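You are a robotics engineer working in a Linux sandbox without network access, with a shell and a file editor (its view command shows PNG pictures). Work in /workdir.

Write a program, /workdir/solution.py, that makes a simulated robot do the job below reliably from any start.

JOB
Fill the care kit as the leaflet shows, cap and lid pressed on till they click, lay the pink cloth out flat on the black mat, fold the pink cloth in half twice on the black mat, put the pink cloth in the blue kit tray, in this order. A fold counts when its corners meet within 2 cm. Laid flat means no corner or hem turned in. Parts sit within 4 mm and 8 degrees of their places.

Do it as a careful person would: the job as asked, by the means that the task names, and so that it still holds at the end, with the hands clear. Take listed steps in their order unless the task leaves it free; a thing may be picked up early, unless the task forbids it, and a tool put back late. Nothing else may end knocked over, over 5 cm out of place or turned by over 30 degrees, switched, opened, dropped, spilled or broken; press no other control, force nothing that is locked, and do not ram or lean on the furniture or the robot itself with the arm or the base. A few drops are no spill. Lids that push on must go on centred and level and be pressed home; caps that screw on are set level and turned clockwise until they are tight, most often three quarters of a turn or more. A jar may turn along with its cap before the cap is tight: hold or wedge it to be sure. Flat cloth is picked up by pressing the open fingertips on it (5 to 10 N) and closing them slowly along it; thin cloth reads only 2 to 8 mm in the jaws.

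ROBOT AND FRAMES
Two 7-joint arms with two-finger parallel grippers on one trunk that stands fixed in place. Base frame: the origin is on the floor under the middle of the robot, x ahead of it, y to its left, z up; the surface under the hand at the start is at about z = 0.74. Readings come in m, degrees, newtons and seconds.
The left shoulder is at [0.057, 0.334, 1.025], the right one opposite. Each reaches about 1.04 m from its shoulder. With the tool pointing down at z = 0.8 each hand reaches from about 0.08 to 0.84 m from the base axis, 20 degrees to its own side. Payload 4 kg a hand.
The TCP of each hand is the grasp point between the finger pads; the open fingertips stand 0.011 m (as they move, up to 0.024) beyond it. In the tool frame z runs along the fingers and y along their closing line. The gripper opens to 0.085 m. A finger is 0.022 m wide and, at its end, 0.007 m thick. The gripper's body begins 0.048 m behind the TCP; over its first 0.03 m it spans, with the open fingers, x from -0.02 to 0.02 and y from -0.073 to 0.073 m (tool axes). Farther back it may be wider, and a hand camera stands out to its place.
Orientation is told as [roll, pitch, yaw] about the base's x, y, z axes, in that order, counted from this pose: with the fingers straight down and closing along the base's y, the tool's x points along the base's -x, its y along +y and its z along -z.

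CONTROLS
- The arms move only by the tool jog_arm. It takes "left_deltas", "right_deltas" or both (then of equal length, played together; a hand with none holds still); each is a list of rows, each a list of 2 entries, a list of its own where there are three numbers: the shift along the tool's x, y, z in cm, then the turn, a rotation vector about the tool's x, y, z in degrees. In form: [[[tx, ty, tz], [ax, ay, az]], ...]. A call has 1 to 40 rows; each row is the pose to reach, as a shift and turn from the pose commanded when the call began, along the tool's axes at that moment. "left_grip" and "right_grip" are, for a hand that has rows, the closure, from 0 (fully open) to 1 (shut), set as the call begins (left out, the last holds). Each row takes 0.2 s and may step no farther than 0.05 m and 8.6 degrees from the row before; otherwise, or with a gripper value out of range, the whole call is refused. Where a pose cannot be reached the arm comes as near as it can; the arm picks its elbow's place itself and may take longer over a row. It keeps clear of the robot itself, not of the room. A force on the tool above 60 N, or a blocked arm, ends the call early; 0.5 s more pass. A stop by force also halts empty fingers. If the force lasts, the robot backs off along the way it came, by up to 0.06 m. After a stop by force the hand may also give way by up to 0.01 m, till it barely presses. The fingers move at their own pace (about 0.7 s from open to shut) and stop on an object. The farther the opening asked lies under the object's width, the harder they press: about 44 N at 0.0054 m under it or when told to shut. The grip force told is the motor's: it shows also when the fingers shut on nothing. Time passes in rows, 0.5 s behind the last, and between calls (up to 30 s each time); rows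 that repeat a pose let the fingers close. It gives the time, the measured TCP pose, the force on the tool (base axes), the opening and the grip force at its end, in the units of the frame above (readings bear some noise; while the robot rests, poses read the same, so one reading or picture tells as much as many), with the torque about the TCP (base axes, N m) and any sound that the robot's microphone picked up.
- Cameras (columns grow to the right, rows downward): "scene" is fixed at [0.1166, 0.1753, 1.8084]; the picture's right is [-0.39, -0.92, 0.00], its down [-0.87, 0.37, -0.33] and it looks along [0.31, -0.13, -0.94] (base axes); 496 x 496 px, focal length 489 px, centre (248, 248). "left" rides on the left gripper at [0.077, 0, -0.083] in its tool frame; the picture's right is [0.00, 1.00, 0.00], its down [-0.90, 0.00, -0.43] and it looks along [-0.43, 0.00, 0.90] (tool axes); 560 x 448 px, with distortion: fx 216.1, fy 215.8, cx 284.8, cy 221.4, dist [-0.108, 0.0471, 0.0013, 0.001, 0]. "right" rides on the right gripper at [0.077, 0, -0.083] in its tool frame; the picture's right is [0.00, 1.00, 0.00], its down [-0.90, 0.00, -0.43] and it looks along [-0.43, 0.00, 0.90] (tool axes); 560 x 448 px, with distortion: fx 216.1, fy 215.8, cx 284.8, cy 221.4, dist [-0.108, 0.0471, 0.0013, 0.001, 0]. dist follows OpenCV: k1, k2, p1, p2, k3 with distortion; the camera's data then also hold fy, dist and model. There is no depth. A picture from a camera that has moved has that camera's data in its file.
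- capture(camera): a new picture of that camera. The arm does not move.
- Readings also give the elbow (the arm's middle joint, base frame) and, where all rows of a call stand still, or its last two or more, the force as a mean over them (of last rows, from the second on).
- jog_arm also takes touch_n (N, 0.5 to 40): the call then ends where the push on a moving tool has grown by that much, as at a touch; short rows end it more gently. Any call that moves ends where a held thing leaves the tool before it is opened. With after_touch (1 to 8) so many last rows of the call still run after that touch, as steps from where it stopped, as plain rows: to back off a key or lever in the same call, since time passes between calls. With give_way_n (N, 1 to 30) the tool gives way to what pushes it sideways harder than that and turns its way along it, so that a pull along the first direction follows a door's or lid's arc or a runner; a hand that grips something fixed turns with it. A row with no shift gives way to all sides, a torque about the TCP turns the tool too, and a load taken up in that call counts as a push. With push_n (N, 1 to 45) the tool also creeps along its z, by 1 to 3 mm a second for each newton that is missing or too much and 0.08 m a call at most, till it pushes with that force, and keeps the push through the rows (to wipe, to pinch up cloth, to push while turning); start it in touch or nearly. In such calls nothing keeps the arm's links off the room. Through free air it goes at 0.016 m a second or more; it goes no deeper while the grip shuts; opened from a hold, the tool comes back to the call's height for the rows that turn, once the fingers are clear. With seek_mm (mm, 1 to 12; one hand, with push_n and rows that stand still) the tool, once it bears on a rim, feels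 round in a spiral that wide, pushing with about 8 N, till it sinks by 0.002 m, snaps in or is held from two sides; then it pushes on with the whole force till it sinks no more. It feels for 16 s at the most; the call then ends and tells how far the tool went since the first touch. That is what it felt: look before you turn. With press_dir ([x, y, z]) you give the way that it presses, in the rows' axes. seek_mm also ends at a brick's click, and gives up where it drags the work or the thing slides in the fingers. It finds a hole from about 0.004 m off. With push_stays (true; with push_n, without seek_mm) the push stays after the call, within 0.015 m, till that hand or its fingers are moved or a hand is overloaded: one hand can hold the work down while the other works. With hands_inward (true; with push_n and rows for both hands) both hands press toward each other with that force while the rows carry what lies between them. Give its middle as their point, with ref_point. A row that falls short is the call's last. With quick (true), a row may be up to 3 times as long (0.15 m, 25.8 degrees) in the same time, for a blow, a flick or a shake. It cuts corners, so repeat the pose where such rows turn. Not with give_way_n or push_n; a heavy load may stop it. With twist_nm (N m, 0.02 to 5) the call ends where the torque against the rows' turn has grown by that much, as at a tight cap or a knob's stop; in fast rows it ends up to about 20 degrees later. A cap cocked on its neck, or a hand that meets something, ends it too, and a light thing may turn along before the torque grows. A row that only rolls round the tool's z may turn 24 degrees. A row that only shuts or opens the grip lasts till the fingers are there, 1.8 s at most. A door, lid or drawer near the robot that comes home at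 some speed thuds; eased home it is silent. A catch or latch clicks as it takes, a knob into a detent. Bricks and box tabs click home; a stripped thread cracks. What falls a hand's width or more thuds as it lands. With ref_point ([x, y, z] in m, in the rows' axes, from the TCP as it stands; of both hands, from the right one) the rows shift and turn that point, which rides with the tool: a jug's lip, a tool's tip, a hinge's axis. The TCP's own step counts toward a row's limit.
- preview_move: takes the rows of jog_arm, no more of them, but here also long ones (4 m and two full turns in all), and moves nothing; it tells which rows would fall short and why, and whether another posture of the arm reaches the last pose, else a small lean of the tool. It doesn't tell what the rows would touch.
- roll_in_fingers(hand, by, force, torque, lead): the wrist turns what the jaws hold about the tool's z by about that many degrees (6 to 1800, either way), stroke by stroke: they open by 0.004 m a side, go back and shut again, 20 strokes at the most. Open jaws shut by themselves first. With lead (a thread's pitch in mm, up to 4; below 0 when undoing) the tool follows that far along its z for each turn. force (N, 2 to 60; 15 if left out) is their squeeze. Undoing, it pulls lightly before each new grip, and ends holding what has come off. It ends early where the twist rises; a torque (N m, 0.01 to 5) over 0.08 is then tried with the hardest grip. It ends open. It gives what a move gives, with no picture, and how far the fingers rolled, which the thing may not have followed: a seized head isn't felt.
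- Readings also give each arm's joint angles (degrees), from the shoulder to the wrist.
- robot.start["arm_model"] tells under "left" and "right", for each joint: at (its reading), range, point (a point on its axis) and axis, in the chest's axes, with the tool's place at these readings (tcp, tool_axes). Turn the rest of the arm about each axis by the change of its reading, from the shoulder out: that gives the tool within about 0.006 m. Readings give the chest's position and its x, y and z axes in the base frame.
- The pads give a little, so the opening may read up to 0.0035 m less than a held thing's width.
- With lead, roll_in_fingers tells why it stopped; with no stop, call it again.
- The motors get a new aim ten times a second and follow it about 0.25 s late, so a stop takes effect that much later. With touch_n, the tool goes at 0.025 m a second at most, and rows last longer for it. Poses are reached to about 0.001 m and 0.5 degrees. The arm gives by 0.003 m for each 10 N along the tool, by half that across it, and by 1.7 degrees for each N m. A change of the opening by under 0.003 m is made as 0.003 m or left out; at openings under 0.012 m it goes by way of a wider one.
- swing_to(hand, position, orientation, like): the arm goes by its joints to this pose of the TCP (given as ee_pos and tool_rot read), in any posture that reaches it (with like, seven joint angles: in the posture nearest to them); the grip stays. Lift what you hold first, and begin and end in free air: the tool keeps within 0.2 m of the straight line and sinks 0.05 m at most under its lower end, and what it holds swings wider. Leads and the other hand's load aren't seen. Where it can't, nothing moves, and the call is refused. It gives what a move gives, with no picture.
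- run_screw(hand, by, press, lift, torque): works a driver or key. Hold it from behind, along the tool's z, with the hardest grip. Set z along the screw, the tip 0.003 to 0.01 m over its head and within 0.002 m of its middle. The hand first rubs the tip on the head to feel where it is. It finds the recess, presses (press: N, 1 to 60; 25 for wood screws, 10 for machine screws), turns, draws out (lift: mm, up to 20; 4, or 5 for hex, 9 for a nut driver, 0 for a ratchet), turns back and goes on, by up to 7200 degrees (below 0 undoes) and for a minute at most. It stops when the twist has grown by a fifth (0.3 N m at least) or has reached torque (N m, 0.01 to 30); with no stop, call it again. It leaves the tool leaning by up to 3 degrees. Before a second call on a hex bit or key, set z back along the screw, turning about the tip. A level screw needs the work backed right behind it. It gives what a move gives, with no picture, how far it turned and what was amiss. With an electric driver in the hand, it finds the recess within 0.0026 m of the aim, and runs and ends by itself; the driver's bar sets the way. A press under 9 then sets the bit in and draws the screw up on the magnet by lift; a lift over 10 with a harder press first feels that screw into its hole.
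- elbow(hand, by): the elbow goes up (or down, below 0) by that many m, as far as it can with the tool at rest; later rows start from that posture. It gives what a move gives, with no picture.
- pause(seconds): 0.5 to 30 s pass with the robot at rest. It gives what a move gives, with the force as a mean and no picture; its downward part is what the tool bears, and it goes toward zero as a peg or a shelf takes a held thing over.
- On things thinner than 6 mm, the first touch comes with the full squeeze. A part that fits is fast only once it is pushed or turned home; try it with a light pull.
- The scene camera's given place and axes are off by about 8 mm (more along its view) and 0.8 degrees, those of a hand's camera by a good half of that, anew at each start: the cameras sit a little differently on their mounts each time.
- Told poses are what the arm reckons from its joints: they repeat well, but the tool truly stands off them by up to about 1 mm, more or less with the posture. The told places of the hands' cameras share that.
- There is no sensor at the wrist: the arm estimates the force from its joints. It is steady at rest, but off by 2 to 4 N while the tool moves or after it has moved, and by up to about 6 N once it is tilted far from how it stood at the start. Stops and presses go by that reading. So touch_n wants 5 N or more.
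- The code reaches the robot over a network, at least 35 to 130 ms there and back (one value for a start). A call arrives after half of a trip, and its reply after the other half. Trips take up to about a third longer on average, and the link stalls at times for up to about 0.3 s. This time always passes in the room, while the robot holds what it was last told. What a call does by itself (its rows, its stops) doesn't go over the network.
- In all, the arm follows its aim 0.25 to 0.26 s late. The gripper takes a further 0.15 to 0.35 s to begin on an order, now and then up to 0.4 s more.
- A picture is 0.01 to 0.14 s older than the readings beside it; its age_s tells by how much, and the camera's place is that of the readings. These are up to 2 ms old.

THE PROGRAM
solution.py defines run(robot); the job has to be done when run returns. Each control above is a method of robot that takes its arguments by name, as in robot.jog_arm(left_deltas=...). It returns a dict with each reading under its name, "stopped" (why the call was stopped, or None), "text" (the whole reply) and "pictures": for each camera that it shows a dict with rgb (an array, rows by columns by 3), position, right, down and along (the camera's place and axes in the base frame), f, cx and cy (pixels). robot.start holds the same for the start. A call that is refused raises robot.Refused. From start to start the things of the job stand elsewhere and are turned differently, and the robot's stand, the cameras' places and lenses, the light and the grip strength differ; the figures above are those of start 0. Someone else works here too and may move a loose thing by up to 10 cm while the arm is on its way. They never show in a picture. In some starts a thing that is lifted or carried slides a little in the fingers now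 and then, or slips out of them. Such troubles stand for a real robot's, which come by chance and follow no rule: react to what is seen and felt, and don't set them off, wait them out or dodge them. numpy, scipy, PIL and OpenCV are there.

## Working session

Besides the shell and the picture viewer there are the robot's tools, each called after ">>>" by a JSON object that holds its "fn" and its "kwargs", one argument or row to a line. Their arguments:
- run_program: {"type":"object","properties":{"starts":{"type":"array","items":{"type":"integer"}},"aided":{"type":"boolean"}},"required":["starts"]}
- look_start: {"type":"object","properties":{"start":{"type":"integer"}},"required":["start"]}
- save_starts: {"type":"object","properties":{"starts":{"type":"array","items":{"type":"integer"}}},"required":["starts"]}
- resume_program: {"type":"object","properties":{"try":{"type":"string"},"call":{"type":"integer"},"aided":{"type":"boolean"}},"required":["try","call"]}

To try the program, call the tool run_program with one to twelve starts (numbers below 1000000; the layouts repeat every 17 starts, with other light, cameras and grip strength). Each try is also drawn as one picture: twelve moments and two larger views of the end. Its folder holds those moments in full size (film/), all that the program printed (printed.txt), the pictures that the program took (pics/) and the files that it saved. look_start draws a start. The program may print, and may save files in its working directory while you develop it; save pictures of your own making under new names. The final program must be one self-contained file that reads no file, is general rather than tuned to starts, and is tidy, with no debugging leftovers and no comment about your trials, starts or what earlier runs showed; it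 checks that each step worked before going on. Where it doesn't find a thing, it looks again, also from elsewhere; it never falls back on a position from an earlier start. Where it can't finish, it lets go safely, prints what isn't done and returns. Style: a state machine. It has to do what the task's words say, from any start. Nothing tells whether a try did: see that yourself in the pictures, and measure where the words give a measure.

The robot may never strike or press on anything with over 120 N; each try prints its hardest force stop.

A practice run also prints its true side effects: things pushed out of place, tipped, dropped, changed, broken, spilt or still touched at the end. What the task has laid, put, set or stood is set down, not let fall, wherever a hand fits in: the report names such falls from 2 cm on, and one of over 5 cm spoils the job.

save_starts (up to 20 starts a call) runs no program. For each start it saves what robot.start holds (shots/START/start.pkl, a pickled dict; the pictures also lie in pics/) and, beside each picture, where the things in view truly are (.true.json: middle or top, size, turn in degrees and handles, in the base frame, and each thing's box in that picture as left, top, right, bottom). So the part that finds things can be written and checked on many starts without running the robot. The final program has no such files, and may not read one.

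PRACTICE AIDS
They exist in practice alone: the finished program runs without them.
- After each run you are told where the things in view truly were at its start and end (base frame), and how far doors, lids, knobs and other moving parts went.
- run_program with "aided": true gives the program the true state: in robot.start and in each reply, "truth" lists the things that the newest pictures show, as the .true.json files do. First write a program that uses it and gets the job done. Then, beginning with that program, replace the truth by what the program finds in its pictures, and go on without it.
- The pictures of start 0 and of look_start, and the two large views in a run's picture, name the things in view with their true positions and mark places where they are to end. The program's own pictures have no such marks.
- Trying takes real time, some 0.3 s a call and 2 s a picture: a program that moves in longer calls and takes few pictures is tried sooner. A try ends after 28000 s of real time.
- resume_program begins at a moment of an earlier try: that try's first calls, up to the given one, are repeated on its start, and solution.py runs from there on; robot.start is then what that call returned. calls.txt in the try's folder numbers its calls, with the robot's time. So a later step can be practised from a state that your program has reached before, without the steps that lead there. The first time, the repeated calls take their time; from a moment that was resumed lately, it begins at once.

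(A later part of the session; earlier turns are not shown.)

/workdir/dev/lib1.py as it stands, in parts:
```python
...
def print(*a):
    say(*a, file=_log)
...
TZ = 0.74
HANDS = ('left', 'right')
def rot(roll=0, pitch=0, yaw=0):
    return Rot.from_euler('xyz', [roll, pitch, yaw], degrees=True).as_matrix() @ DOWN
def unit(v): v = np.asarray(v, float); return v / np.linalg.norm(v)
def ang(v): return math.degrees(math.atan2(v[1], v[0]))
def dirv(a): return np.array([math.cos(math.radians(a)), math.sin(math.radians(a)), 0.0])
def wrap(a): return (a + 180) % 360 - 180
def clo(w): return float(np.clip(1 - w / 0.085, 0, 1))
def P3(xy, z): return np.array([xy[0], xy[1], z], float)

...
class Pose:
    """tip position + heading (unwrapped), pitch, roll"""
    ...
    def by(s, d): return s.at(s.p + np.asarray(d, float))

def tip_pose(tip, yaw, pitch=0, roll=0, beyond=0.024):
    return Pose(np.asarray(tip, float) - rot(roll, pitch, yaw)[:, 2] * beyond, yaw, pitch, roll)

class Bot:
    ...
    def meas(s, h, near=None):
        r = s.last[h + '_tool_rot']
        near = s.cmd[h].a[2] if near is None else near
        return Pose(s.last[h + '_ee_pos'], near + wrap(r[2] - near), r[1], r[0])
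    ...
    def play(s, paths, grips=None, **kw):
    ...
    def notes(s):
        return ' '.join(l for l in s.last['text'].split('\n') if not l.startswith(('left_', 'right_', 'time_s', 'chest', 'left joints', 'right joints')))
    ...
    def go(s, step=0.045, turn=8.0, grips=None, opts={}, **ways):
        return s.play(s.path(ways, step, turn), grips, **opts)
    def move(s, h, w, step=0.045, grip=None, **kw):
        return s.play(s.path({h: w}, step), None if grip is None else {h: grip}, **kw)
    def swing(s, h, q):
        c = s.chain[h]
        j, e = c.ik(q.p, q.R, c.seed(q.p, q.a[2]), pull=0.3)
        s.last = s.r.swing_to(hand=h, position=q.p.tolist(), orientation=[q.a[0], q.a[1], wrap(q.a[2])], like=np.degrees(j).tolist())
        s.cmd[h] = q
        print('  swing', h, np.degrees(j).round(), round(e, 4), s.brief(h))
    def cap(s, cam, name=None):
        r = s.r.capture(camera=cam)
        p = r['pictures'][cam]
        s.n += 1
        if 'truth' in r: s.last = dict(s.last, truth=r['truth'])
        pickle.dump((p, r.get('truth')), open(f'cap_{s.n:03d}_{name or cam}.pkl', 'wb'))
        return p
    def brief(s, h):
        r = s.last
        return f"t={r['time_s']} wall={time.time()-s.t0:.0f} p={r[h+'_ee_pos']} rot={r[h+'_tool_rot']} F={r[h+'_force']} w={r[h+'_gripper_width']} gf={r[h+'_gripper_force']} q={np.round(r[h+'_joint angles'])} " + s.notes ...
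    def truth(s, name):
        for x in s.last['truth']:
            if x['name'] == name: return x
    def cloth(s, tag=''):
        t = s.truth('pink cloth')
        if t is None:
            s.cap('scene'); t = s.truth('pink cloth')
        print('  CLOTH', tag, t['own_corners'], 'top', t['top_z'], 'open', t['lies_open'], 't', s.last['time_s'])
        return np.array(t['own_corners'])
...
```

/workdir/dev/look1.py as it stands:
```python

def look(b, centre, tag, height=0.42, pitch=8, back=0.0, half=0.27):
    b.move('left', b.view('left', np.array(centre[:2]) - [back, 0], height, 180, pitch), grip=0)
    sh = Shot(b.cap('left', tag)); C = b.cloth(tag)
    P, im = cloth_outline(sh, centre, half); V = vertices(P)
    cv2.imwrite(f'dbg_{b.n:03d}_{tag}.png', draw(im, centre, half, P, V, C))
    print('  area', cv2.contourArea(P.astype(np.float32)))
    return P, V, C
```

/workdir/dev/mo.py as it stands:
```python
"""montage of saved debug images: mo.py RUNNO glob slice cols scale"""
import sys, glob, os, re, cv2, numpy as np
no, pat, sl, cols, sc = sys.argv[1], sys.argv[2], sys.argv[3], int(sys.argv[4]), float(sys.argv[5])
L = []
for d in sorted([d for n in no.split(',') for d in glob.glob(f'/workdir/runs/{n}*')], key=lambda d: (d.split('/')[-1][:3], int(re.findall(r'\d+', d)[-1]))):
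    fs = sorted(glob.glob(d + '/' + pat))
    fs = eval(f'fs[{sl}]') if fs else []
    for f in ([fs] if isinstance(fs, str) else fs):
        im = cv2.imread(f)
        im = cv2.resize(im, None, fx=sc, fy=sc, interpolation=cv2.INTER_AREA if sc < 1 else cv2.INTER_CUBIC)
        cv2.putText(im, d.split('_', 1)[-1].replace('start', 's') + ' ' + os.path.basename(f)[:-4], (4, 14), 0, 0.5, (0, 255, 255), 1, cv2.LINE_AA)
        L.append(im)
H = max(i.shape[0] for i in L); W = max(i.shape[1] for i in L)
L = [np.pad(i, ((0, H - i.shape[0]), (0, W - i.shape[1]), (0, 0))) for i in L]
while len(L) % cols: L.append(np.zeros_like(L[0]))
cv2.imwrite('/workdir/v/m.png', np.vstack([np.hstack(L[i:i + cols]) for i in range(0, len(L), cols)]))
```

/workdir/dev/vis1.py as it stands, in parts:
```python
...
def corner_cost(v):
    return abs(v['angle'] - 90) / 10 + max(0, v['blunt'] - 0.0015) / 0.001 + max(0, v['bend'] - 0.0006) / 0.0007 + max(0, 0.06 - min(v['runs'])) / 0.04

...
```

>>> {"fn": "run_program", "kwargs": {
  "starts": [0,2,3,6,13,16],
  "aided": true
}}

```text
start 0: the program ran to its end; ended at 80 s after 39 calls; force stops 0; side effects: none; picture: runs/009_start0/film.png
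truly, at the start (base frame, m): blue mist bottle middle [0.601, -0.232, 0.784], turned 94.0 degrees; red dust blower middle [0.495, -0.209, 0.784], turned -121.0 degrees; silver polish tin middle [0.441, -0.307, 0.755], turned -40.0 degrees; brown dropper bottle middle [0.391, -0.384, 0.774], turned 151.0 degrees; green swab tube middle [0.347, -0.295, 0.773], turned 128.0 degrees; yellow port brush middle [0.363, -0.202, 0.77], turned -70.0 degrees; orange pump cap middle [0.425, -0.206, 0.754], turned 145.0 degrees; purple tin lid middle [0.556, -0.295, 0.745], turned -92.0 degrees; pink cloth middle [0.764, 0.414, 0.763], its own corners [[0.812, 0.325, 0.758], [0.776, 0.428, 0.74], [0.773, 0.481, 0.758], [0.72, 0.356, 0.741]], 22% lying open; black mat top [0.482, 0.28, 0.74], turned -90.0 degrees; kit case top [0.522, -0.06, 0.744], turned -90.0 degrees; blue kit tray middle [0.475, -0.06, 0.752], turned -90.0 degrees; pocketed middle frame middle [0.497, -0.475, 0.756], turned -90.0 degrees; care kit leaflet middle [0.767, 0.064, 0.873], turned -81.0 degrees; wide parts rest middle [0.497, -0.525, 0.746], turned -90.0 degrees
truly, at the end (base frame, m): blue mist bottle middle [0.601, -0.232, 0.784], turned 94.0 degrees; red dust blower middle [0.495, -0.209, 0.784], turned -121.0 degrees; silver polish tin middle [0.441, -0.307, 0.755], turned -40.0 degrees; brown dropper bottle middle [0.391, -0.384, 0.774], turned 151.0 degrees; green swab tube middle [0.347, -0.295, 0.773], turned 128.0 degrees; yellow port brush middle [0.363, -0.202, 0.77], turned -70.0 degrees; orange pump cap middle [0.425, -0.206, 0.754], turned 145.0 degrees; purple tin lid middle [0.556, -0.295, 0.745], turned -92.0 degrees; pink cloth middle [0.408, 0.301, 0.746], its own corners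 [[0.558, 0.243, 0.742], [0.488, 0.449, 0.744], [0.313, 0.408, 0.743], [0.316, 0.172, 0.755]], 60% lying open; black mat top [0.482, 0.28, 0.74], turned -90.0 degrees; kit case top [0.522, -0.06, 0.744], turned -90.0 degrees; pocketed middle frame middle [0.497, -0.475, 0.756], turned -90.0 degrees; wide parts rest middle [0.497, -0.525, 0.746], turned -90.0 degrees; copper backed screen middle [0.497, -0.575, 0.754], turned -90.0 degrees; black loudspeaker middle [0.455, -0.661, 0.756], turned -90.0 degrees; small parts rest middle [0.497, -0.683, 0.746], turned -90.0 degrees

start 2: the program ran to its end; ended at 82 s after 39 calls; force stops 0; side effects: none; picture: runs/009_start2/film.png
truly, at the start (base frame, m): blue mist bottle middle [0.28, -0.267, 0.784], turned -163.0 degrees; red dust blower middle [0.71, -0.289, 0.784], turned 144.0 degrees; silver polish tin middle [0.548, -0.338, 0.755], turned -1.0 degrees; brown dropper bottle middle [0.396, -0.37, 0.774], turned 179.0 degrees; green swab tube middle [0.798, -0.334, 0.773], turned 42.0 degrees; yellow port brush middle [0.572, -0.26, 0.77], turned -81.0 degrees; orange pump cap middle [0.325, -0.25, 0.754], turned 180.0 degrees; purple tin lid middle [0.44, -0.256, 0.745], turned -171.0 degrees; pink cloth middle [0.828, 0.313, 0.758], its own corners [[0.852, 0.198, 0.759], [0.85, 0.307, 0.741], [0.872, 0.452, 0.741], [0.739, 0.273, 0.741]], 33% lying open; black mat top [0.482, 0.23, 0.74], turned -90.0 degrees; kit case top [0.522, -0.11, 0.744], turned -90.0 degrees; blue kit tray middle [0.475, -0.11, 0.752], turned -90.0 degrees; pocketed middle frame middle [0.497, -0.525, 0.756], turned -90.0 degrees; care kit leaflet middle [0.796, -0.019, 0.873], turned -93.0 degrees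; wide parts rest middle [0.497, -0.575, 0.746], turned -90.0 degrees
truly, at the end (base frame, m): blue mist bottle middle [0.28, -0.267, 0.784], turned -163.0 degrees; red dust blower middle [0.71, -0.289, 0.784], turned 144.0 degrees; silver polish tin middle [0.548, -0.338, 0.755], turned -1.0 degrees; brown dropper bottle middle [0.396, -0.37, 0.774], turned 179.0 degrees; green swab tube middle [0.798, -0.334, 0.773], turned 42.0 degrees; yellow port brush middle [0.572, -0.26, 0.77], turned -81.0 degrees; orange pump cap middle [0.325, -0.25, 0.754], turned 180.0 degrees; purple tin lid middle [0.44, -0.256, 0.745], turned -171.0 degrees; pink cloth middle [0.441, 0.22, 0.745], its own corners [[0.551, 0.125, 0.741], [0.606, 0.326, 0.745], [0.324, 0.381, 0.746], [0.31, 0.123, 0.741]], 74% lying open; black mat top [0.482, 0.23, 0.74], turned -90.0 degrees; kit case top [0.522, -0.11, 0.744], turned -90.0 degrees; pocketed middle frame middle [0.497, -0.525, 0.756], turned -90.0 degrees; wide parts rest middle [0.497, -0.575, 0.746], turned -90.0 degrees; copper backed screen middle [0.497, -0.625, 0.754], turned -90.0 degrees; blue kit tray middle [0.475, -0.11, 0.752], turned -90.0 degrees; black loudspeaker middle [0.455, -0.711, 0.756], turned -90.0 degrees

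start 3: the program ran to its end; ended at 85 s after 39 calls; force stops 0; side effects: none; picture: runs/009_start3/film.png
truly, at the start (base frame, m): blue mist bottle middle [0.835, -0.209, 0.784], turned 68.0 degrees; red dust blower middle [0.511, -0.242, 0.784], turned 96.0 degrees; silver polish tin middle [0.466, -0.376, 0.755], turned 104.0 degrees; brown dropper bottle middle [0.673, -0.3, 0.774], turned -28.0 degrees; green swab tube middle [0.73, -0.399, 0.773], turned 77.0 degrees; yellow port brush middle [0.748, -0.28, 0.77], turned -160.0 degrees; orange pump cap middle [0.724, -0.223, 0.754], turned -98.0 degrees; purple tin lid middle [0.425, -0.245, 0.745], turned 171.0 degrees; pink cloth middle [0.874, 0.356, 0.759], its own corners [[0.921, 0.249, 0.772], [0.9, 0.357, 0.741], [0.894, 0.495, 0.741], [0.794, 0.322, 0.741]], 32% lying open; black mat top [0.582, 0.28, 0.74], turned -90.0 degrees; kit case top [0.622, -0.06, 0.744], turned -90.0 degrees; blue kit tray middle [0.575, -0.06, 0.752], turned -90.0 degrees; pocketed middle frame middle [0.597, -0.475, 0.756], turned -90.0 degrees; wide parts rest middle [0.597, -0.525, 0.746], turned -90.0 degrees
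truly, at the end (base frame, m): blue mist bottle middle [0.835, -0.209, 0.784], turned 68.0 degrees; red dust blower middle [0.511, -0.242, 0.784], turned 96.0 degrees; silver polish tin middle [0.466, -0.376, 0.755], turned 104.0 degrees; brown dropper bottle middle [0.673, -0.3, 0.774], turned -28.0 degrees; green swab tube middle [0.73, -0.399, 0.773], turned 77.0 degrees; yellow port brush middle [0.748, -0.28, 0.77], turned -160.0 degrees; orange pump cap middle [0.724, -0.223, 0.754], turned -98.0 degrees; purple tin lid middle [0.425, -0.245, 0.745], turned 171.0 degrees; pink cloth middle [0.501, 0.216, 0.748], its own corners [[0.581, 0.104, 0.741], [0.64, 0.232, 0.745], [0.426, 0.402, 0.757], [0.562, 0.219, 0.741]], 46% lying open; black mat top [0.582, 0.28, 0.74], turned -90.0 degrees; kit case top [0.622, -0.06, 0.744], turned -90.0 degrees; pocketed middle frame middle [0.597, -0.475, 0.756], turned -90.0 degrees; wide parts rest middle [0.597, -0.525, 0.746], turned -90.0 degrees; copper backed screen middle [0.597, -0.575, 0.754], turned -90.0 degrees; black loudspeaker middle [0.555, -0.661, 0.756], turned -90.0 degrees

start 6: the program ran to its end; ended at 86 s after 39 calls; force stops 0; side effects: none; picture: runs/009_start6/film.png
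truly, at the start (base frame, m): blue mist bottle middle [0.586, -0.287, 0.784], turned 28.0 degrees; red dust blower middle [0.652, -0.44, 0.784], turned -96.0 degrees; silver polish tin middle [0.735, -0.428, 0.755], turned 74.0 degrees; brown dropper bottle middle [0.643, -0.256, 0.774], turned -45.0 degrees; green swab tube middle [0.421, -0.387, 0.773], turned 37.0 degrees; yellow port brush middle [0.515, -0.356, 0.77], turned 163.0 degrees; orange pump cap middle [0.465, -0.431, 0.754], turned -83.0 degrees; purple tin lid middle [0.457, -0.255, 0.745], turned 7.0 degrees; pink cloth middle [0.96, 0.333, 0.761], its own corners [[1.028, 0.234, 0.753], [0.98, 0.332, 0.74], [0.984, 0.478, 0.742], [0.868, 0.281, 0.741]], 32% lying open; black mat top [0.582, 0.23, 0.74], turned -90.0 degrees; kit case top [0.622, -0.11, 0.744], turned -90.0 degrees; pocketed middle frame middle [0.597, -0.525, 0.756], turned -90.0 degrees; blue kit tray middle [0.575, -0.11, 0.752], turned -90.0 degrees; wide parts rest middle [0.597, -0.575, 0.746], turned -90.0 degrees; copper backed screen middle [0.597, -0.625, 0.754], turned -90.0 degrees; care kit leaflet middle [0.884, -0.18, 0.873], turned -93.0 degrees
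truly, at the end (base frame, m): blue mist bottle middle [0.586, -0.287, 0.784], turned 28.0 degrees; red dust blower middle [0.652, -0.44, 0.784], turned -96.0 degrees; silver polish tin middle [0.735, -0.428, 0.755], turned 74.0 degrees; brown dropper bottle middle [0.643, -0.256, 0.774], turned -45.0 degrees; green swab tube middle [0.421, -0.387, 0.773], turned 37.0 degrees; yellow port brush middle [0.515, -0.356, 0.77], turned 163.0 degrees; orange pump cap middle [0.465, -0.431, 0.754], turned -83.0 degrees; purple tin lid middle [0.457, -0.255, 0.745], turned 7.0 degrees; pink cloth middle [0.536, 0.251, 0.745], its own corners [[0.658, 0.116, 0.741], [0.661, 0.402, 0.744], [0.391, 0.369, 0.741], [0.41, 0.116, 0.741]], 80% lying open; black mat top [0.582, 0.23, 0.74], turned -90.0 degrees; kit case top [0.622, -0.11, 0.744], turned -90.0 degrees; pocketed middle frame middle [0.597, -0.525, 0.756], turned -90.0 degrees; wide parts rest middle [0.597, -0.575, 0.746], turned -90.0 degrees; copper backed screen middle [0.597, -0.625, 0.754], turned -90.0 degrees; blue kit tray middle [0.575, -0.11, 0.752], turned -90.0 degrees

start 13: the program ran to its end; ended at 87 s after 39 calls; force stops 0; side effects: none; picture: runs/009_start13/film.png
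truly, at the start (base frame, m): blue mist bottle middle [0.414, -0.303, 0.784], turned -168.0 degrees; red dust blower middle [0.722, -0.327, 0.784], turned 10.0 degrees; silver polish tin middle [0.465, -0.237, 0.755], turned -38.0 degrees; brown dropper bottle middle [0.58, -0.281, 0.774], turned -66.0 degrees; green swab tube middle [0.382, -0.113, 0.773], turned -156.0 degrees; yellow port brush middle [0.647, -0.263, 0.77], turned -47.0 degrees; orange pump cap middle [0.575, -0.377, 0.754], turned -152.0 degrees; purple tin lid middle [0.489, -0.345, 0.745], turned 131.0 degrees; pink cloth middle [0.9, 0.337, 0.762], its own corners [[0.965, 0.258, 0.758], [0.909, 0.336, 0.74], [0.902, 0.441, 0.758], [0.836, 0.232, 0.741]], 30% lying open; black mat top [0.582, 0.28, 0.74], turned -90.0 degrees; kit case top [0.622, -0.06, 0.744], turned -90.0 degrees; blue kit tray middle [0.575, -0.06, 0.752], turned -90.0 degrees; pocketed middle frame middle [0.597, -0.475, 0.756], turned -90.0 degrees; wide parts rest middle [0.597, -0.525, 0.746], turned -90.0 degrees; copper backed screen middle [0.597, -0.575, 0.754], turned -90.0 degrees
truly, at the end (base frame, m): blue mist bottle middle [0.414, -0.303, 0.784], turned -168.0 degrees; red dust blower middle [0.722, -0.327, 0.784], turned 10.0 degrees; silver polish tin middle [0.465, -0.237, 0.755], turned -38.0 degrees; brown dropper bottle middle [0.58, -0.281, 0.774], turned -66.0 degrees; green swab tube middle [0.382, -0.113, 0.773], turned -156.0 degrees; yellow port brush middle [0.647, -0.263, 0.77], turned -47.0 degrees; orange pump cap middle [0.575, -0.377, 0.754], turned -152.0 degrees; purple tin lid middle [0.489, -0.345, 0.745], turned 131.0 degrees; pink cloth middle [0.623, 0.409, 0.751], its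 own corners [[0.739, 0.4, 0.779], [0.698, 0.494, 0.754], [0.42, 0.455, 0.76], [0.679, 0.419, 0.765]], 41% lying open; black mat top [0.582, 0.28, 0.74], turned -90.0 degrees; kit case top [0.622, -0.06, 0.744], turned -90.0 degrees; pocketed middle frame middle [0.597, -0.475, 0.756], turned -90.0 degrees; wide parts rest middle [0.597, -0.525, 0.746], turned -90.0 degrees; copper backed screen middle [0.597, -0.575, 0.754], turned -90.0 degrees; black loudspeaker middle [0.555, -0.661, 0.756], turned -90.0 degrees

start 16: the program ran to its end; ended at 93 s after 39 calls; force stops 0; side effects: none; picture: runs/009_start16/film.png
truly, at the start (base frame, m): blue mist bottle middle [0.272, -0.573, 0.784], turned 11.0 degrees; red dust blower middle [0.515, -0.448, 0.784], turned 177.0 degrees; silver polish tin middle [0.275, -0.458, 0.755], turned -63.0 degrees; brown dropper bottle middle [0.399, -0.407, 0.774], turned 155.0 degrees; green swab tube middle [0.582, -0.399, 0.773], turned -68.0 degrees; yellow port brush middle [0.44, -0.506, 0.77], turned -65.0 degrees; orange pump cap middle [0.391, -0.458, 0.754], turned -70.0 degrees; purple tin lid middle [0.362, -0.528, 0.745], turned 7.0 degrees; pink cloth middle [0.716, 0.1, 0.761], its own corners [[0.788, 0.025, 0.748], [0.738, 0.111, 0.743], [0.696, 0.21, 0.741], [0.672, 0.021, 0.742]], 29% lying open; black mat top [0.432, 0.08, 0.74], turned -90.0 degrees; kit case top [0.472, -0.26, 0.744], turned -90.0 degrees; blue kit tray middle [0.425, -0.26, 0.752], turned -90.0 degrees; pocketed middle frame middle [0.447, -0.675, 0.756], turned -90.0 degrees; care kit leaflet middle [0.731, -0.249, 0.873], turned -84.0 degrees; wide parts rest middle [0.447, -0.725, 0.746], turned -90.0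 degrees
truly, at the end (base frame, m): blue mist bottle middle [0.272, -0.573, 0.784], turned 11.0 degrees; red dust blower middle [0.515, -0.448, 0.784], turned 177.0 degrees; silver polish tin middle [0.275, -0.458, 0.755], turned -63.0 degrees; brown dropper bottle middle [0.399, -0.407, 0.774], turned 155.0 degrees; green swab tube middle [0.582, -0.399, 0.773], turned -68.0 degrees; yellow port brush middle [0.44, -0.506, 0.77], turned -65.0 degrees; orange pump cap middle [0.391, -0.458, 0.754], turned -70.0 degrees; purple tin lid middle [0.362, -0.528, 0.745], turned 7.0 degrees; pink cloth middle [0.345, 0.039, 0.747], its own corners [[0.417, -0.01, 0.741], [0.506, 0.083, 0.755], [0.271, 0.213, 0.745], [0.268, -0.009, 0.74]], 52% lying open; black mat top [0.432, 0.08, 0.74], turned -90.0 degrees; kit case top [0.472, -0.26, 0.744], turned -90.0 degrees; blue kit tray middle [0.425, -0.26, 0.752], turned -90.0 degrees; pocketed middle frame middle [0.447, -0.675, 0.756], turned -90.0 degrees; care kit leaflet middle [0.731, -0.249, 0.873], turned -84.0 degrees; wide parts rest middle [0.447, -0.725, 0.746], turned -90.0 degrees
```

```bash
cd /workdir; python3 dev/mo.py 009 'dbg*' '1:' 4 0.7; grep -hE "shut|lift left|lift right|taut at|corner seen|plan" runs/009_start{3,13,16}/log.txt | sed -E 's/wall=[0-9]+ //; s/q=\[.*//' | cut -c1-150
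```

```text
  corner seen True 11.3 [12. -9.] 48.75432768549667
  plan 228.75432768549666 15 48.75432768549667
  shut left t=25.4 p=[0.811, 0.3413, 0.7677] rot=[-0.1, 15.4, -131.5] F=[-1.2, 1.8, 7.2] w=0.0015 gf=40.8 
  lift left t=26.6 p=[0.8098, 0.34, 0.7822] rot=[-0.3, 15.0, -131.5] F=[-0.8, -0.8, -0.5] w=0.0015 gf=40.4 
  corner seen True 1.5 [ 2. -3.] -80.2105513068336
  plan left 99.78944869316643 0 -80.2105513068336
  shut left t=49.2 p=[0.6383, 0.3844, 0.7654] rot=[-0.4, 0.0, 99.9] F=[-2.4, 0.2, 5.9] w=0.002 gf=6.9 
  lift left t=50.2 p=[0.6379, 0.3843, 0.7812] rot=[-0.2, 0.0, 99.9] F=[-1.0, 0.0, -1.2] w=0.002 gf=6.8 
  corner seen False 3.0 [ -4. -59.] 36.21883726561453
  plan right 216.21883726561452 27 36.21883726561453
  shut right t=61.5 p=[0.6545, 0.2522, 0.7672] rot=[0.0, 27.3, -144.1] F=[3.8, -1.1, 6.9] w=0.0008 gf=40.6 
  lift right t=62.7 p=[0.6507, 0.2532, 0.7822] rot=[-0.2, 27.0, -144.0] F=[0.2, -0.1, 2.4] w=0.0008 gf=40.3 
  taut at 0.20975863253808383
  corner seen True 1.8 [ 4. -0.] 66.51606847780016
  plan 226.5160684778001 27 66.51606847780016
  shut left t=23.9 p=[0.8414, 0.2518, 0.7669] rot=[0.2, 27.2, -133.5] F=[-3.6, 3.0, 6.8] w=0.0016 gf=25.1 
  lift left t=25.6 p=[0.8411, 0.2518, 0.7804] rot=[0.0, 27.0, -133.5] F=[-0.6, 1.2, 0.5] w=0.0016 gf=24.9 
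  corner seen True 2.3 [ 5. -5.] -88.60807754555556
  plan left 271.39192245444445 0 -88.60807754555556
  shut left t=46.8 p=[0.6858, 0.3803, 0.7652] rot=[0.1, 0.6, -88.8] F=[-1.2, 1.6, 7.1] w=0.0021 gf=24.4 
  lift left t=47.9 p=[0.6848, 0.3799, 0.7806] rot=[-0.2, 0.6, -88.8] F=[-0.8, 0.0, -1.7] w=0.0021 gf=24.9 
  corner seen True 1.5 [ 6. -1.] 84.89533997622657
  plan right 264.8953399762266 15 84.89533997622657
  shut right t=58.3 p=[0.5945, 0.2034, 0.7669] rot=[-0.1, 15.4, -95.2] F=[-3.0, 0.5, 7.9] w=0.0 gf=20.2 
  lift right t=59.2 p=[0.5951, 0.2013, 0.7792] rot=[-0.2, 15.1, -95.2] F=[-0.1, -0.4, -0.7] w=0.0 gf=20.3 
  taut at 0.31
  corner seen True 1.3 [-3.  0.] 82.05711571464867
  plan 82.05711571464869 0 82.05711571464867
  shut left t=35.2 p=[0.6764, 0.0498, 0.766] rot=[-0.3, 0.1, 81.9] F=[-1.1, 0.7, 6.9] w=0.0018 gf=32.3 
  lift left t=36.3 p=[0.6758, 0.0507, 0.782] rot=[-0.1, 0.1, 81.9] F=[0.2, 0.1, 1.3] w=0.0018 gf=32.3 
  corner seen True 4.5 [0. 5.] -128.87454391577472
  plan left 231.12545608422528 0 -128.87454391577472
  shut left t=55.6 p=[0.5591, 0.1601, 0.765] rot=[-0.1, -0.2, -128.4] F=[-3.2, 1.0, 7.1] w=0.0021 gf=31.9 
  lift left t=56.6 p=[0.5592, 0.1599, 0.7824] rot=[-0.1, -0.3, -128.4] F=[-0.4, 1.0, 0.7] w=0.0021 gf=31.9 
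  corner seen True 8.5 [-3. -0.] 85.17434876388268
  plan right 265.1743487638827 0 85.17434876388268
  shut right t=66.7 p=[0.4694, 0.0335, 0.7678] rot=[0.6, 0.5, -95.3] F=[1.6, -0.2, 6.2] w=0.0032 gf=31.6 
  lift right t=67.7 p=[0.4672, 0.0328, 0.7838] rot=[0.2, 0.2, -95.2] F=[-0.7, -0.3, -0.2] w=0.0028 gf=31.7 
  taut at 0.2298401479014751
```

View /workdir/v/m.png

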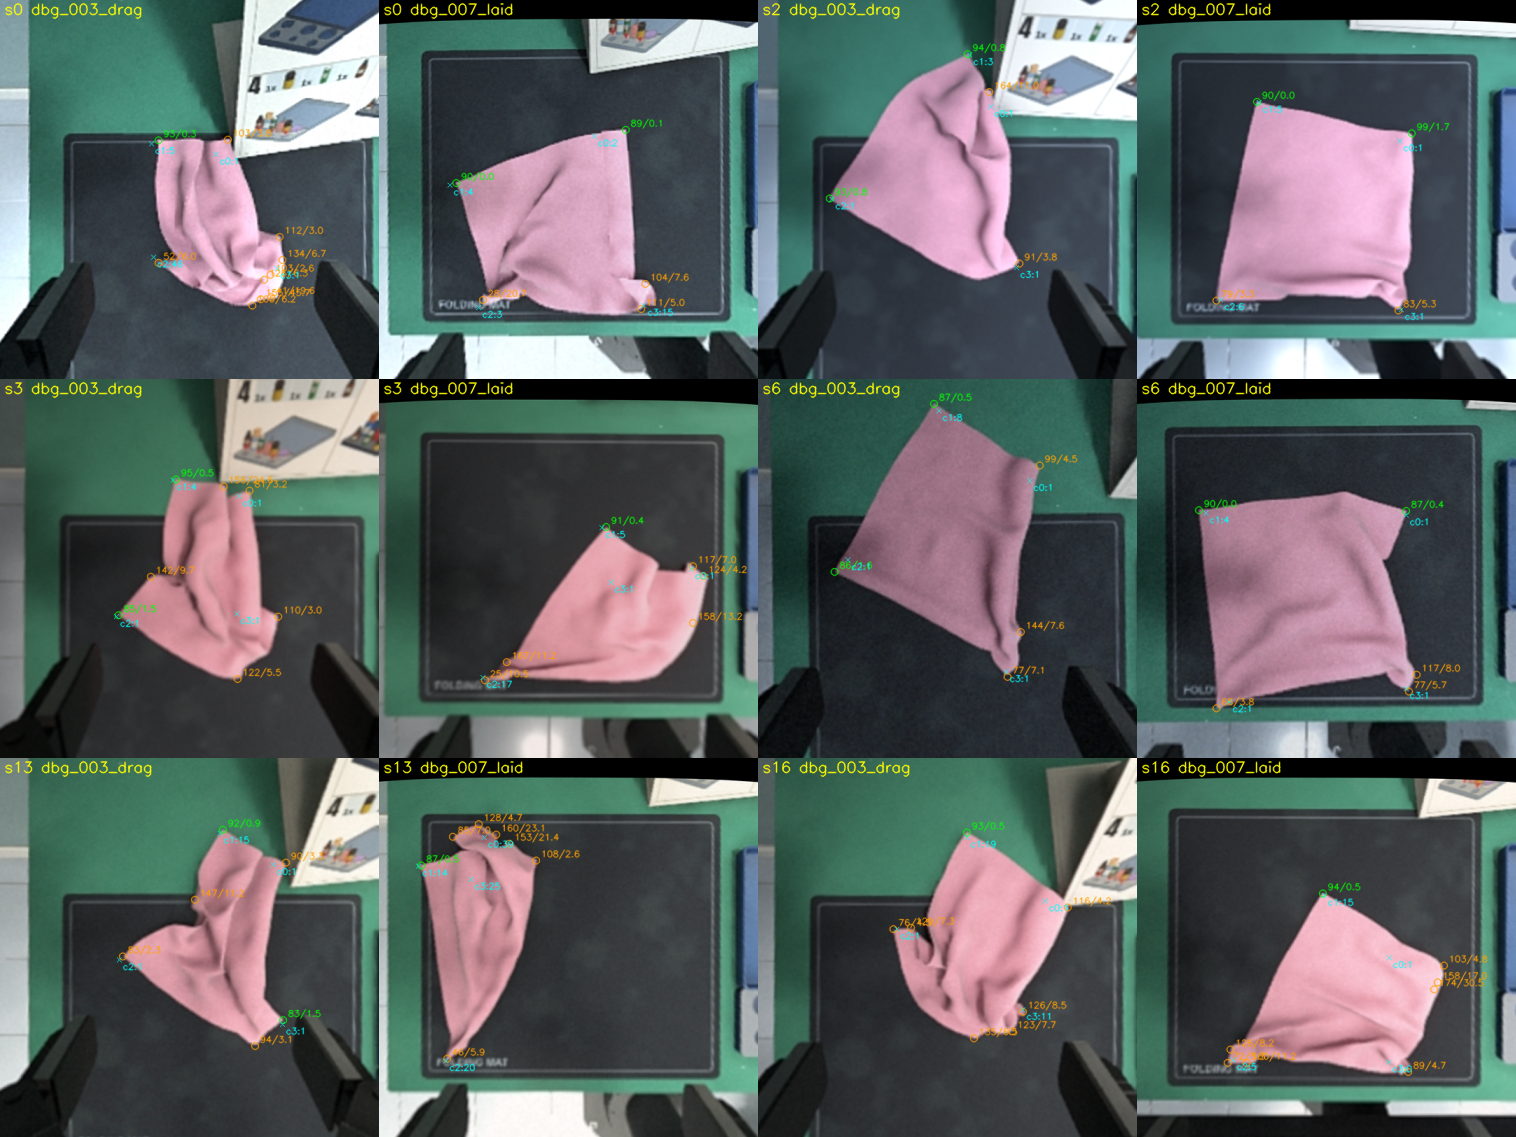

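```bash
cd /workdir; ls runs/009_start2/pics; python3 dev/mm.py 009 '1:5' 8 1.0 '(190,230,380,448)'
```

```text
000_left.json
000_left.png
000_right.json
000_right.png
000_scene.json
000_scene.png
006_left.json
006_left.png
014_left.json
014_left.png
022_left.json
022_left.png
029_left.json
029_left.png
037_right.json
037_right.png
041_scene.json
041_scene.png
052_left.json
052_left.png
```

View /workdir/v/m.png

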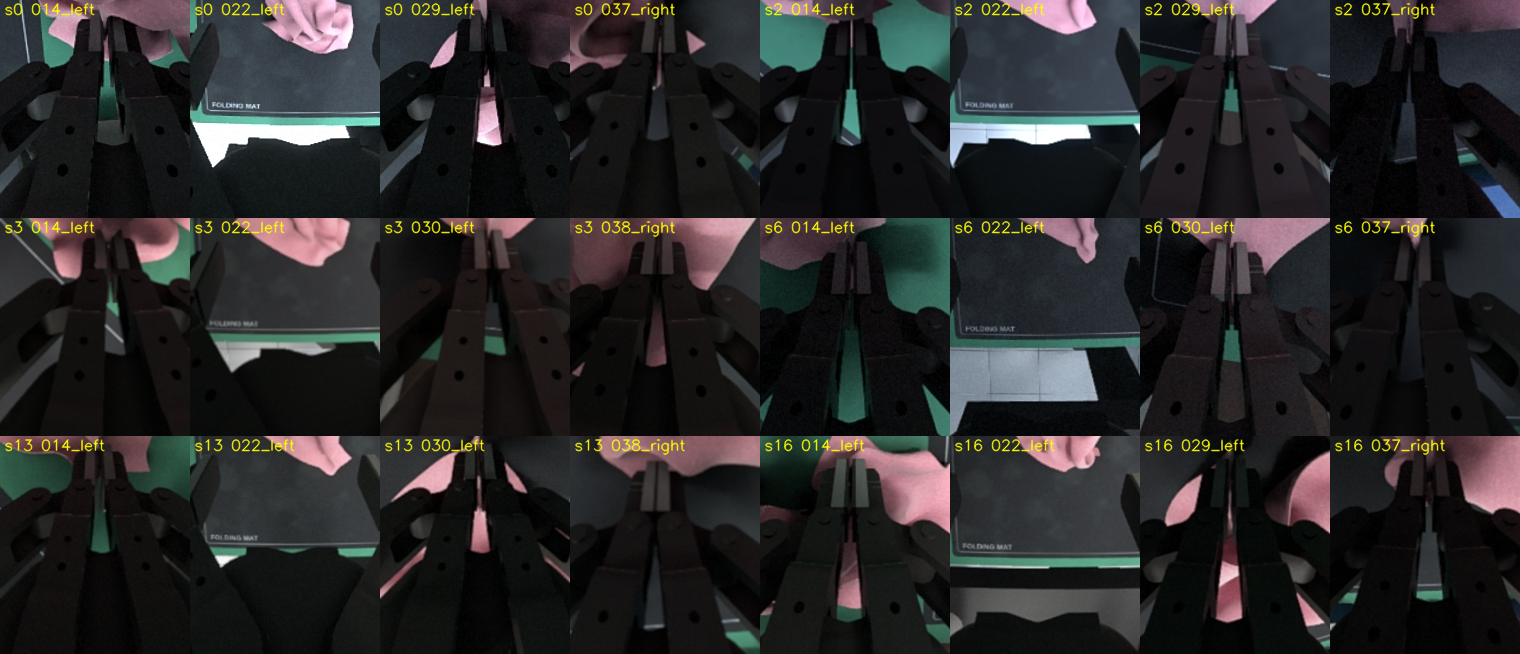

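```bash
cd /workdir; cat > dev/exp5.py <<'E'

SIDE = 0.30
def tipof(q): return q.p + q.R[:, 2] * 0.024
def wrist_ok(b, h, q, lo=0.28, hi=0.712):
    return lo < np.linalg.norm(q.p - q.R[:, 2] * 0.31 - b.chain[h].shoulder) < hi
LEANS = sorted(((p, r) for p in range(-60, 61, 3) for r in range(-60, 61, 3)), key=lambda a: math.hypot(*a))
def reach(b, h, tip, yaw, pitch=0, roll=0):
    for p, r in LEANS:
        q = tip_pose(tip, yaw, pitch + p, roll + r)
        if wrist_ok(b, h, q): return q
    return tip_pose(tip, yaw, pitch, roll)

def plan_pinch(b, h, xy, along, turn=0, slack=25):
    """-> cost, yaw, pitch; turn: what the hand has to turn by afterwards"""
    az = b.az(h, xy); best = None
    for side in (0, 180):
        y0 = az + 180 + wrap(along + side - az - 180)
        for dy in range(-slack, slack + 1, 5):
            off = max(abs(y0 + dy - az - 180), abs(y0 + dy + turn - az - 180))
            if off > 140: continue
            for p in range(-24, 46, 3):
                c = abs(dy) / 8 + (abs(p) / 25) ** 2 + off / 100
                if best and c >= best[0]: continue
                if all(wrist_ok(b, h, tip_pose(P3(xy, TZ + dz), y0 + dy, p)) for dz in (0, 0.05)): best = (c, y0 + dy, p)
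    return best

def pinch(b, h, xy, yaw, pitch, w=0.04, push=7):
    q = tip_pose(P3(xy, TZ + 0.011 * abs(math.sin(math.radians(pitch)))), yaw, pitch)
    b.move(h, [reach(b, h, P3(xy, TZ + 0.16), yaw, pitch), q.by([0, 0, 0.05]), q.by([0, 0, 0.006])], grip=clo(w))
    b.move(h, q.by([0, 0, -0.012]), step=0.004, touch_n=5)
    d = (q.R.T @ [0, 0, -1.0]).tolist()
    b.play({h: [b.cmd[h]] * 2}, push_n=push, press_dir=d)
    b.play({h: [b.cmd[h]] * 6}, {h: 1.0}, push_n=push, press_dir=d); print('  shut', h, b.brief(h))
    b.move(h, q.by([0, 0, 0.015]), grip=1.0, step=0.01); print('  lift', h, b.brief(h))
    C = b.cloth('lift'); t = tipof(b.meas(h)); k = np.argmin(np.linalg.norm(C - t, axis=1))
    print('  HELD', h, k, np.round(((C[k] - t) @ rot(0, 0, yaw)) * [1, 1, -1] * 1000), b.last[h + '_gripper_width'], b.last[h + '_gripper_force'])
    return b.last[h + '_gripper_width'] > 0.0002

PARK = Pose([0.4, -0.4, 1.05], 200, 20)
def unpinch(b, hands, w=0.05):
    Q = {h: b.cmd[h] for h in hands}
    b.play({h: [Q[h]] * 4 for h in hands}, {h: clo(w) for h in hands})
    b.go(**{h: [Q[h].by([0, 0, 0.04]), reach(b, h, tipof(Q[h]) + [0, 0, 0.2], Q[h].a[2], Q[h].a[1])] for h in hands})
    if 'right' in hands: b.move('right', PARK)

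def ground(b, h, xy, yaw, pitch, z=0.0):
    for p in sorted(range(-45, 46, 3), key=lambda p: abs(p - pitch)):
        q = tip_pose(P3(xy, TZ + z + 0.011 * abs(math.sin(math.radians(p)))), yaw, p)
        if wrist_ok(b, h, q): return q
    return reach(b, h, P3(xy, TZ + z + 0.008), yaw, pitch)

def lay2(b, M, n, yaws):
    """n=+1: hands end at the far side"""
    L, R = b.cmd['left'], b.cmd['right']
    d = np.clip(np.linalg.norm(tipof(L) - tipof(R)), 0.2, 0.23)
    yc = -0.02
    def pair(x, z, d):
        f = (lambda h, s: reach(b, h, P3(M + [x, yc + s * d / 2, 0], TZ + z), yaws[h])) if z > 0.03 else (lambda h, s: ground(b, h, M + [x, yc + s * d / 2, 0], yaws[h], 0, z))
        return dict(left=f('left', 1), right=f('right', -1))
    x0, x1 = (-0.22, 0.10) if n > 0 else (0.15, -0.15)
    top = pair(x0, 0.33, d)
    b.go(left=[L.by([0, 0, 0.04]), top['left']], right=[R.by([0, 0, 0.04]), top['right']], step=0.035); b.cloth('up2')
    L = b.cmd['left']
    b.move('left', L.by([0, 0.31 - d, 0]), step=0.005, touch_n=5); print(b.brief('left'), b.notes()); print(b.brief('right')); b.cloth('taut')
    d = np.linalg.norm(tipof(b.cmd['left']) - tipof(b.cmd['right'])); print('  taut at', d)
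    d -= 0.006
    b.cap('scene')
    W = [pair(x0, 0.33, d), pair(x0, 0.28, d), pair(x0 + n * 0.15, 0.14, d), pair(x1 - n * 0.03, 0.025, d), pair(x1, 0.003, d)]
    b.go(**{h: [w[h] for w in W] for h in HANDS}, step=0.025); b.cloth('down2')
    unpinch(b, HANDS)

def hold(v, j, depth, inset=0.016):
    u = v['u'][j]; n = np.array([-u[1], u[0]]) * (1 if j == 0 else -1)
    return v['p'] + u * inset + n * depth, ang(n)

def flatten(b, M, rounds, depth, w):
    for k in range(rounds):
        P, V, C = look(b, M + [0.03 if k == 0 else 0, 0, 0], f'r{k}', 0.42, 8, 0.0, 0.27)
        area = cv2.contourArea(P.astype(np.float32)); cen = P.mean(0)
        for v in V:
            dd = np.linalg.norm(C[:, :2] - v['p'], axis=1); v['true'] = int(np.argmin(dd)) if dd.min() < 0.014 else None
        if area > 0.086: print('FLAT', k); return
        tips = [v for v in V if v['angle'] < 120 and v['true'] is not None]
        pairs = []
        for a in tips:
            for c in tips:
                if (a['true'] - c['true']) % 2 == 0: continue
                arc = (c['i'] - a['i']) % len(P) * 0.001
                if arc > 0.36 or np.linalg.norm(a['p'] - c['p']) < 0.16: continue
                ha, hc = hold(a, 0, depth), hold(c, 1, depth)
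                body = ang(c['p'] - a['p']) + 90
                for n in (1, -1):
                    goal = 180 if n > 0 else 0
                    if abs(wrap(goal - body)) > 110: continue
                    H = dict(left=hc, right=ha) if n > 0 else dict(left=ha, right=hc)
                    T = {h: wrap(goal - H[h][1]) for h in HANDS}
                    plan = {h: plan_pinch(b, h, *H[h], turn=T[h]) for h in HANDS}
                    if None in plan.values(): continue
                    cost = min(corner_cost(a), 6) + min(corner_cost(c), 6) + 0.5 * sum(p[0] for p in plan.values()) + (abs(wrap(goal - body)) / 60) ** 2
                    pairs.append((cost, n, H, T, plan, a['true'], c['true']))
        if pairs:
            cost, n, H, T, plan, i, j = min(pairs, key=lambda p: p[0])
            print('TWO', cost, n, H, T, plan, i, j)
            ok = [pinch(b, h, H[h][0], *plan[h][1:], w=w) for h in HANDS]
            if all(ok): lay2(b, M, n, {h: plan[h][1] + T[h] for h in HANDS})
            else: print('MISSED', ok); unpinch(b, HANDS)
        else:
            v = min(V, key=lambda v: min(corner_cost(v), 6) + (v['true'] is None) * 3); drag(b, M, v, cen)
    look(b, M, 'last')

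def drag(b, M, v, cen, goal=None):
    bis = unit(v['u'][0] + v['u'][1]); xy = v['p'] + bis * 0.03
    print('ONE', xy)
    _, yaw, pitch = plan_pinch(b, 'left', xy, ang(bis), slack=90)
    pinch(b, 'left', xy, yaw, pitch)
    q = b.cmd['left']
    if goal is None:
        out = unit(xy - cen); goal = M[:2] + out * 0.2
        b.move('left', [reach(b, 'left', P3(M[:2] - out * 0.12, TZ + 0.42), yaw), ground(b, 'left', goal, yaw, 0, 0.01)], step=0.03)
    else:
        b.move('left', ground(b, 'left', goal, yaw, 0, 0.015), step=0.025)
    b.cloth('dragged')
    b.move('left', ground(b, 'left', goal, yaw, 0, 0.003))
    unpinch(b, ['left'])

def run(robot):
    b = Bot(robot)
    C = b.cloth()
    M = np.array(b.truth('black mat')['top']); m = np.array(b.truth('pink cloth')['centre'])
    b.swing('left', Pose([0.5, 0.35, 1.05], 180, 20))
    b.swing('right', PARK)
    P, V, C = look(b, m, 'heap', 0.33, 30, 0.08, 0.2)
    v = min(V, key=lambda v: np.linalg.norm(v['p'] - C[3][:2]))
    if np.linalg.norm(v['p'] - C[3][:2]) > 0.008: v = dict(p=C[3][:2], u=(dirv(0)[:2], dirv(90)[:2]))
    drag(b, M, v, m[:2], goal=M[:2] + [-0.19, -0.12])
    depth, w = (0.03, 0.04) if int(M[1] * 100) % 10 == 8 else (0.02, 0.05)
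    print('variant', depth, w)
    flatten(b, M, 3, depth, w)
E
cat dev/lib1.py dev/vis1.py dev/look1.py dev/exp5.py > solution.py
```

```text
(no output)
```

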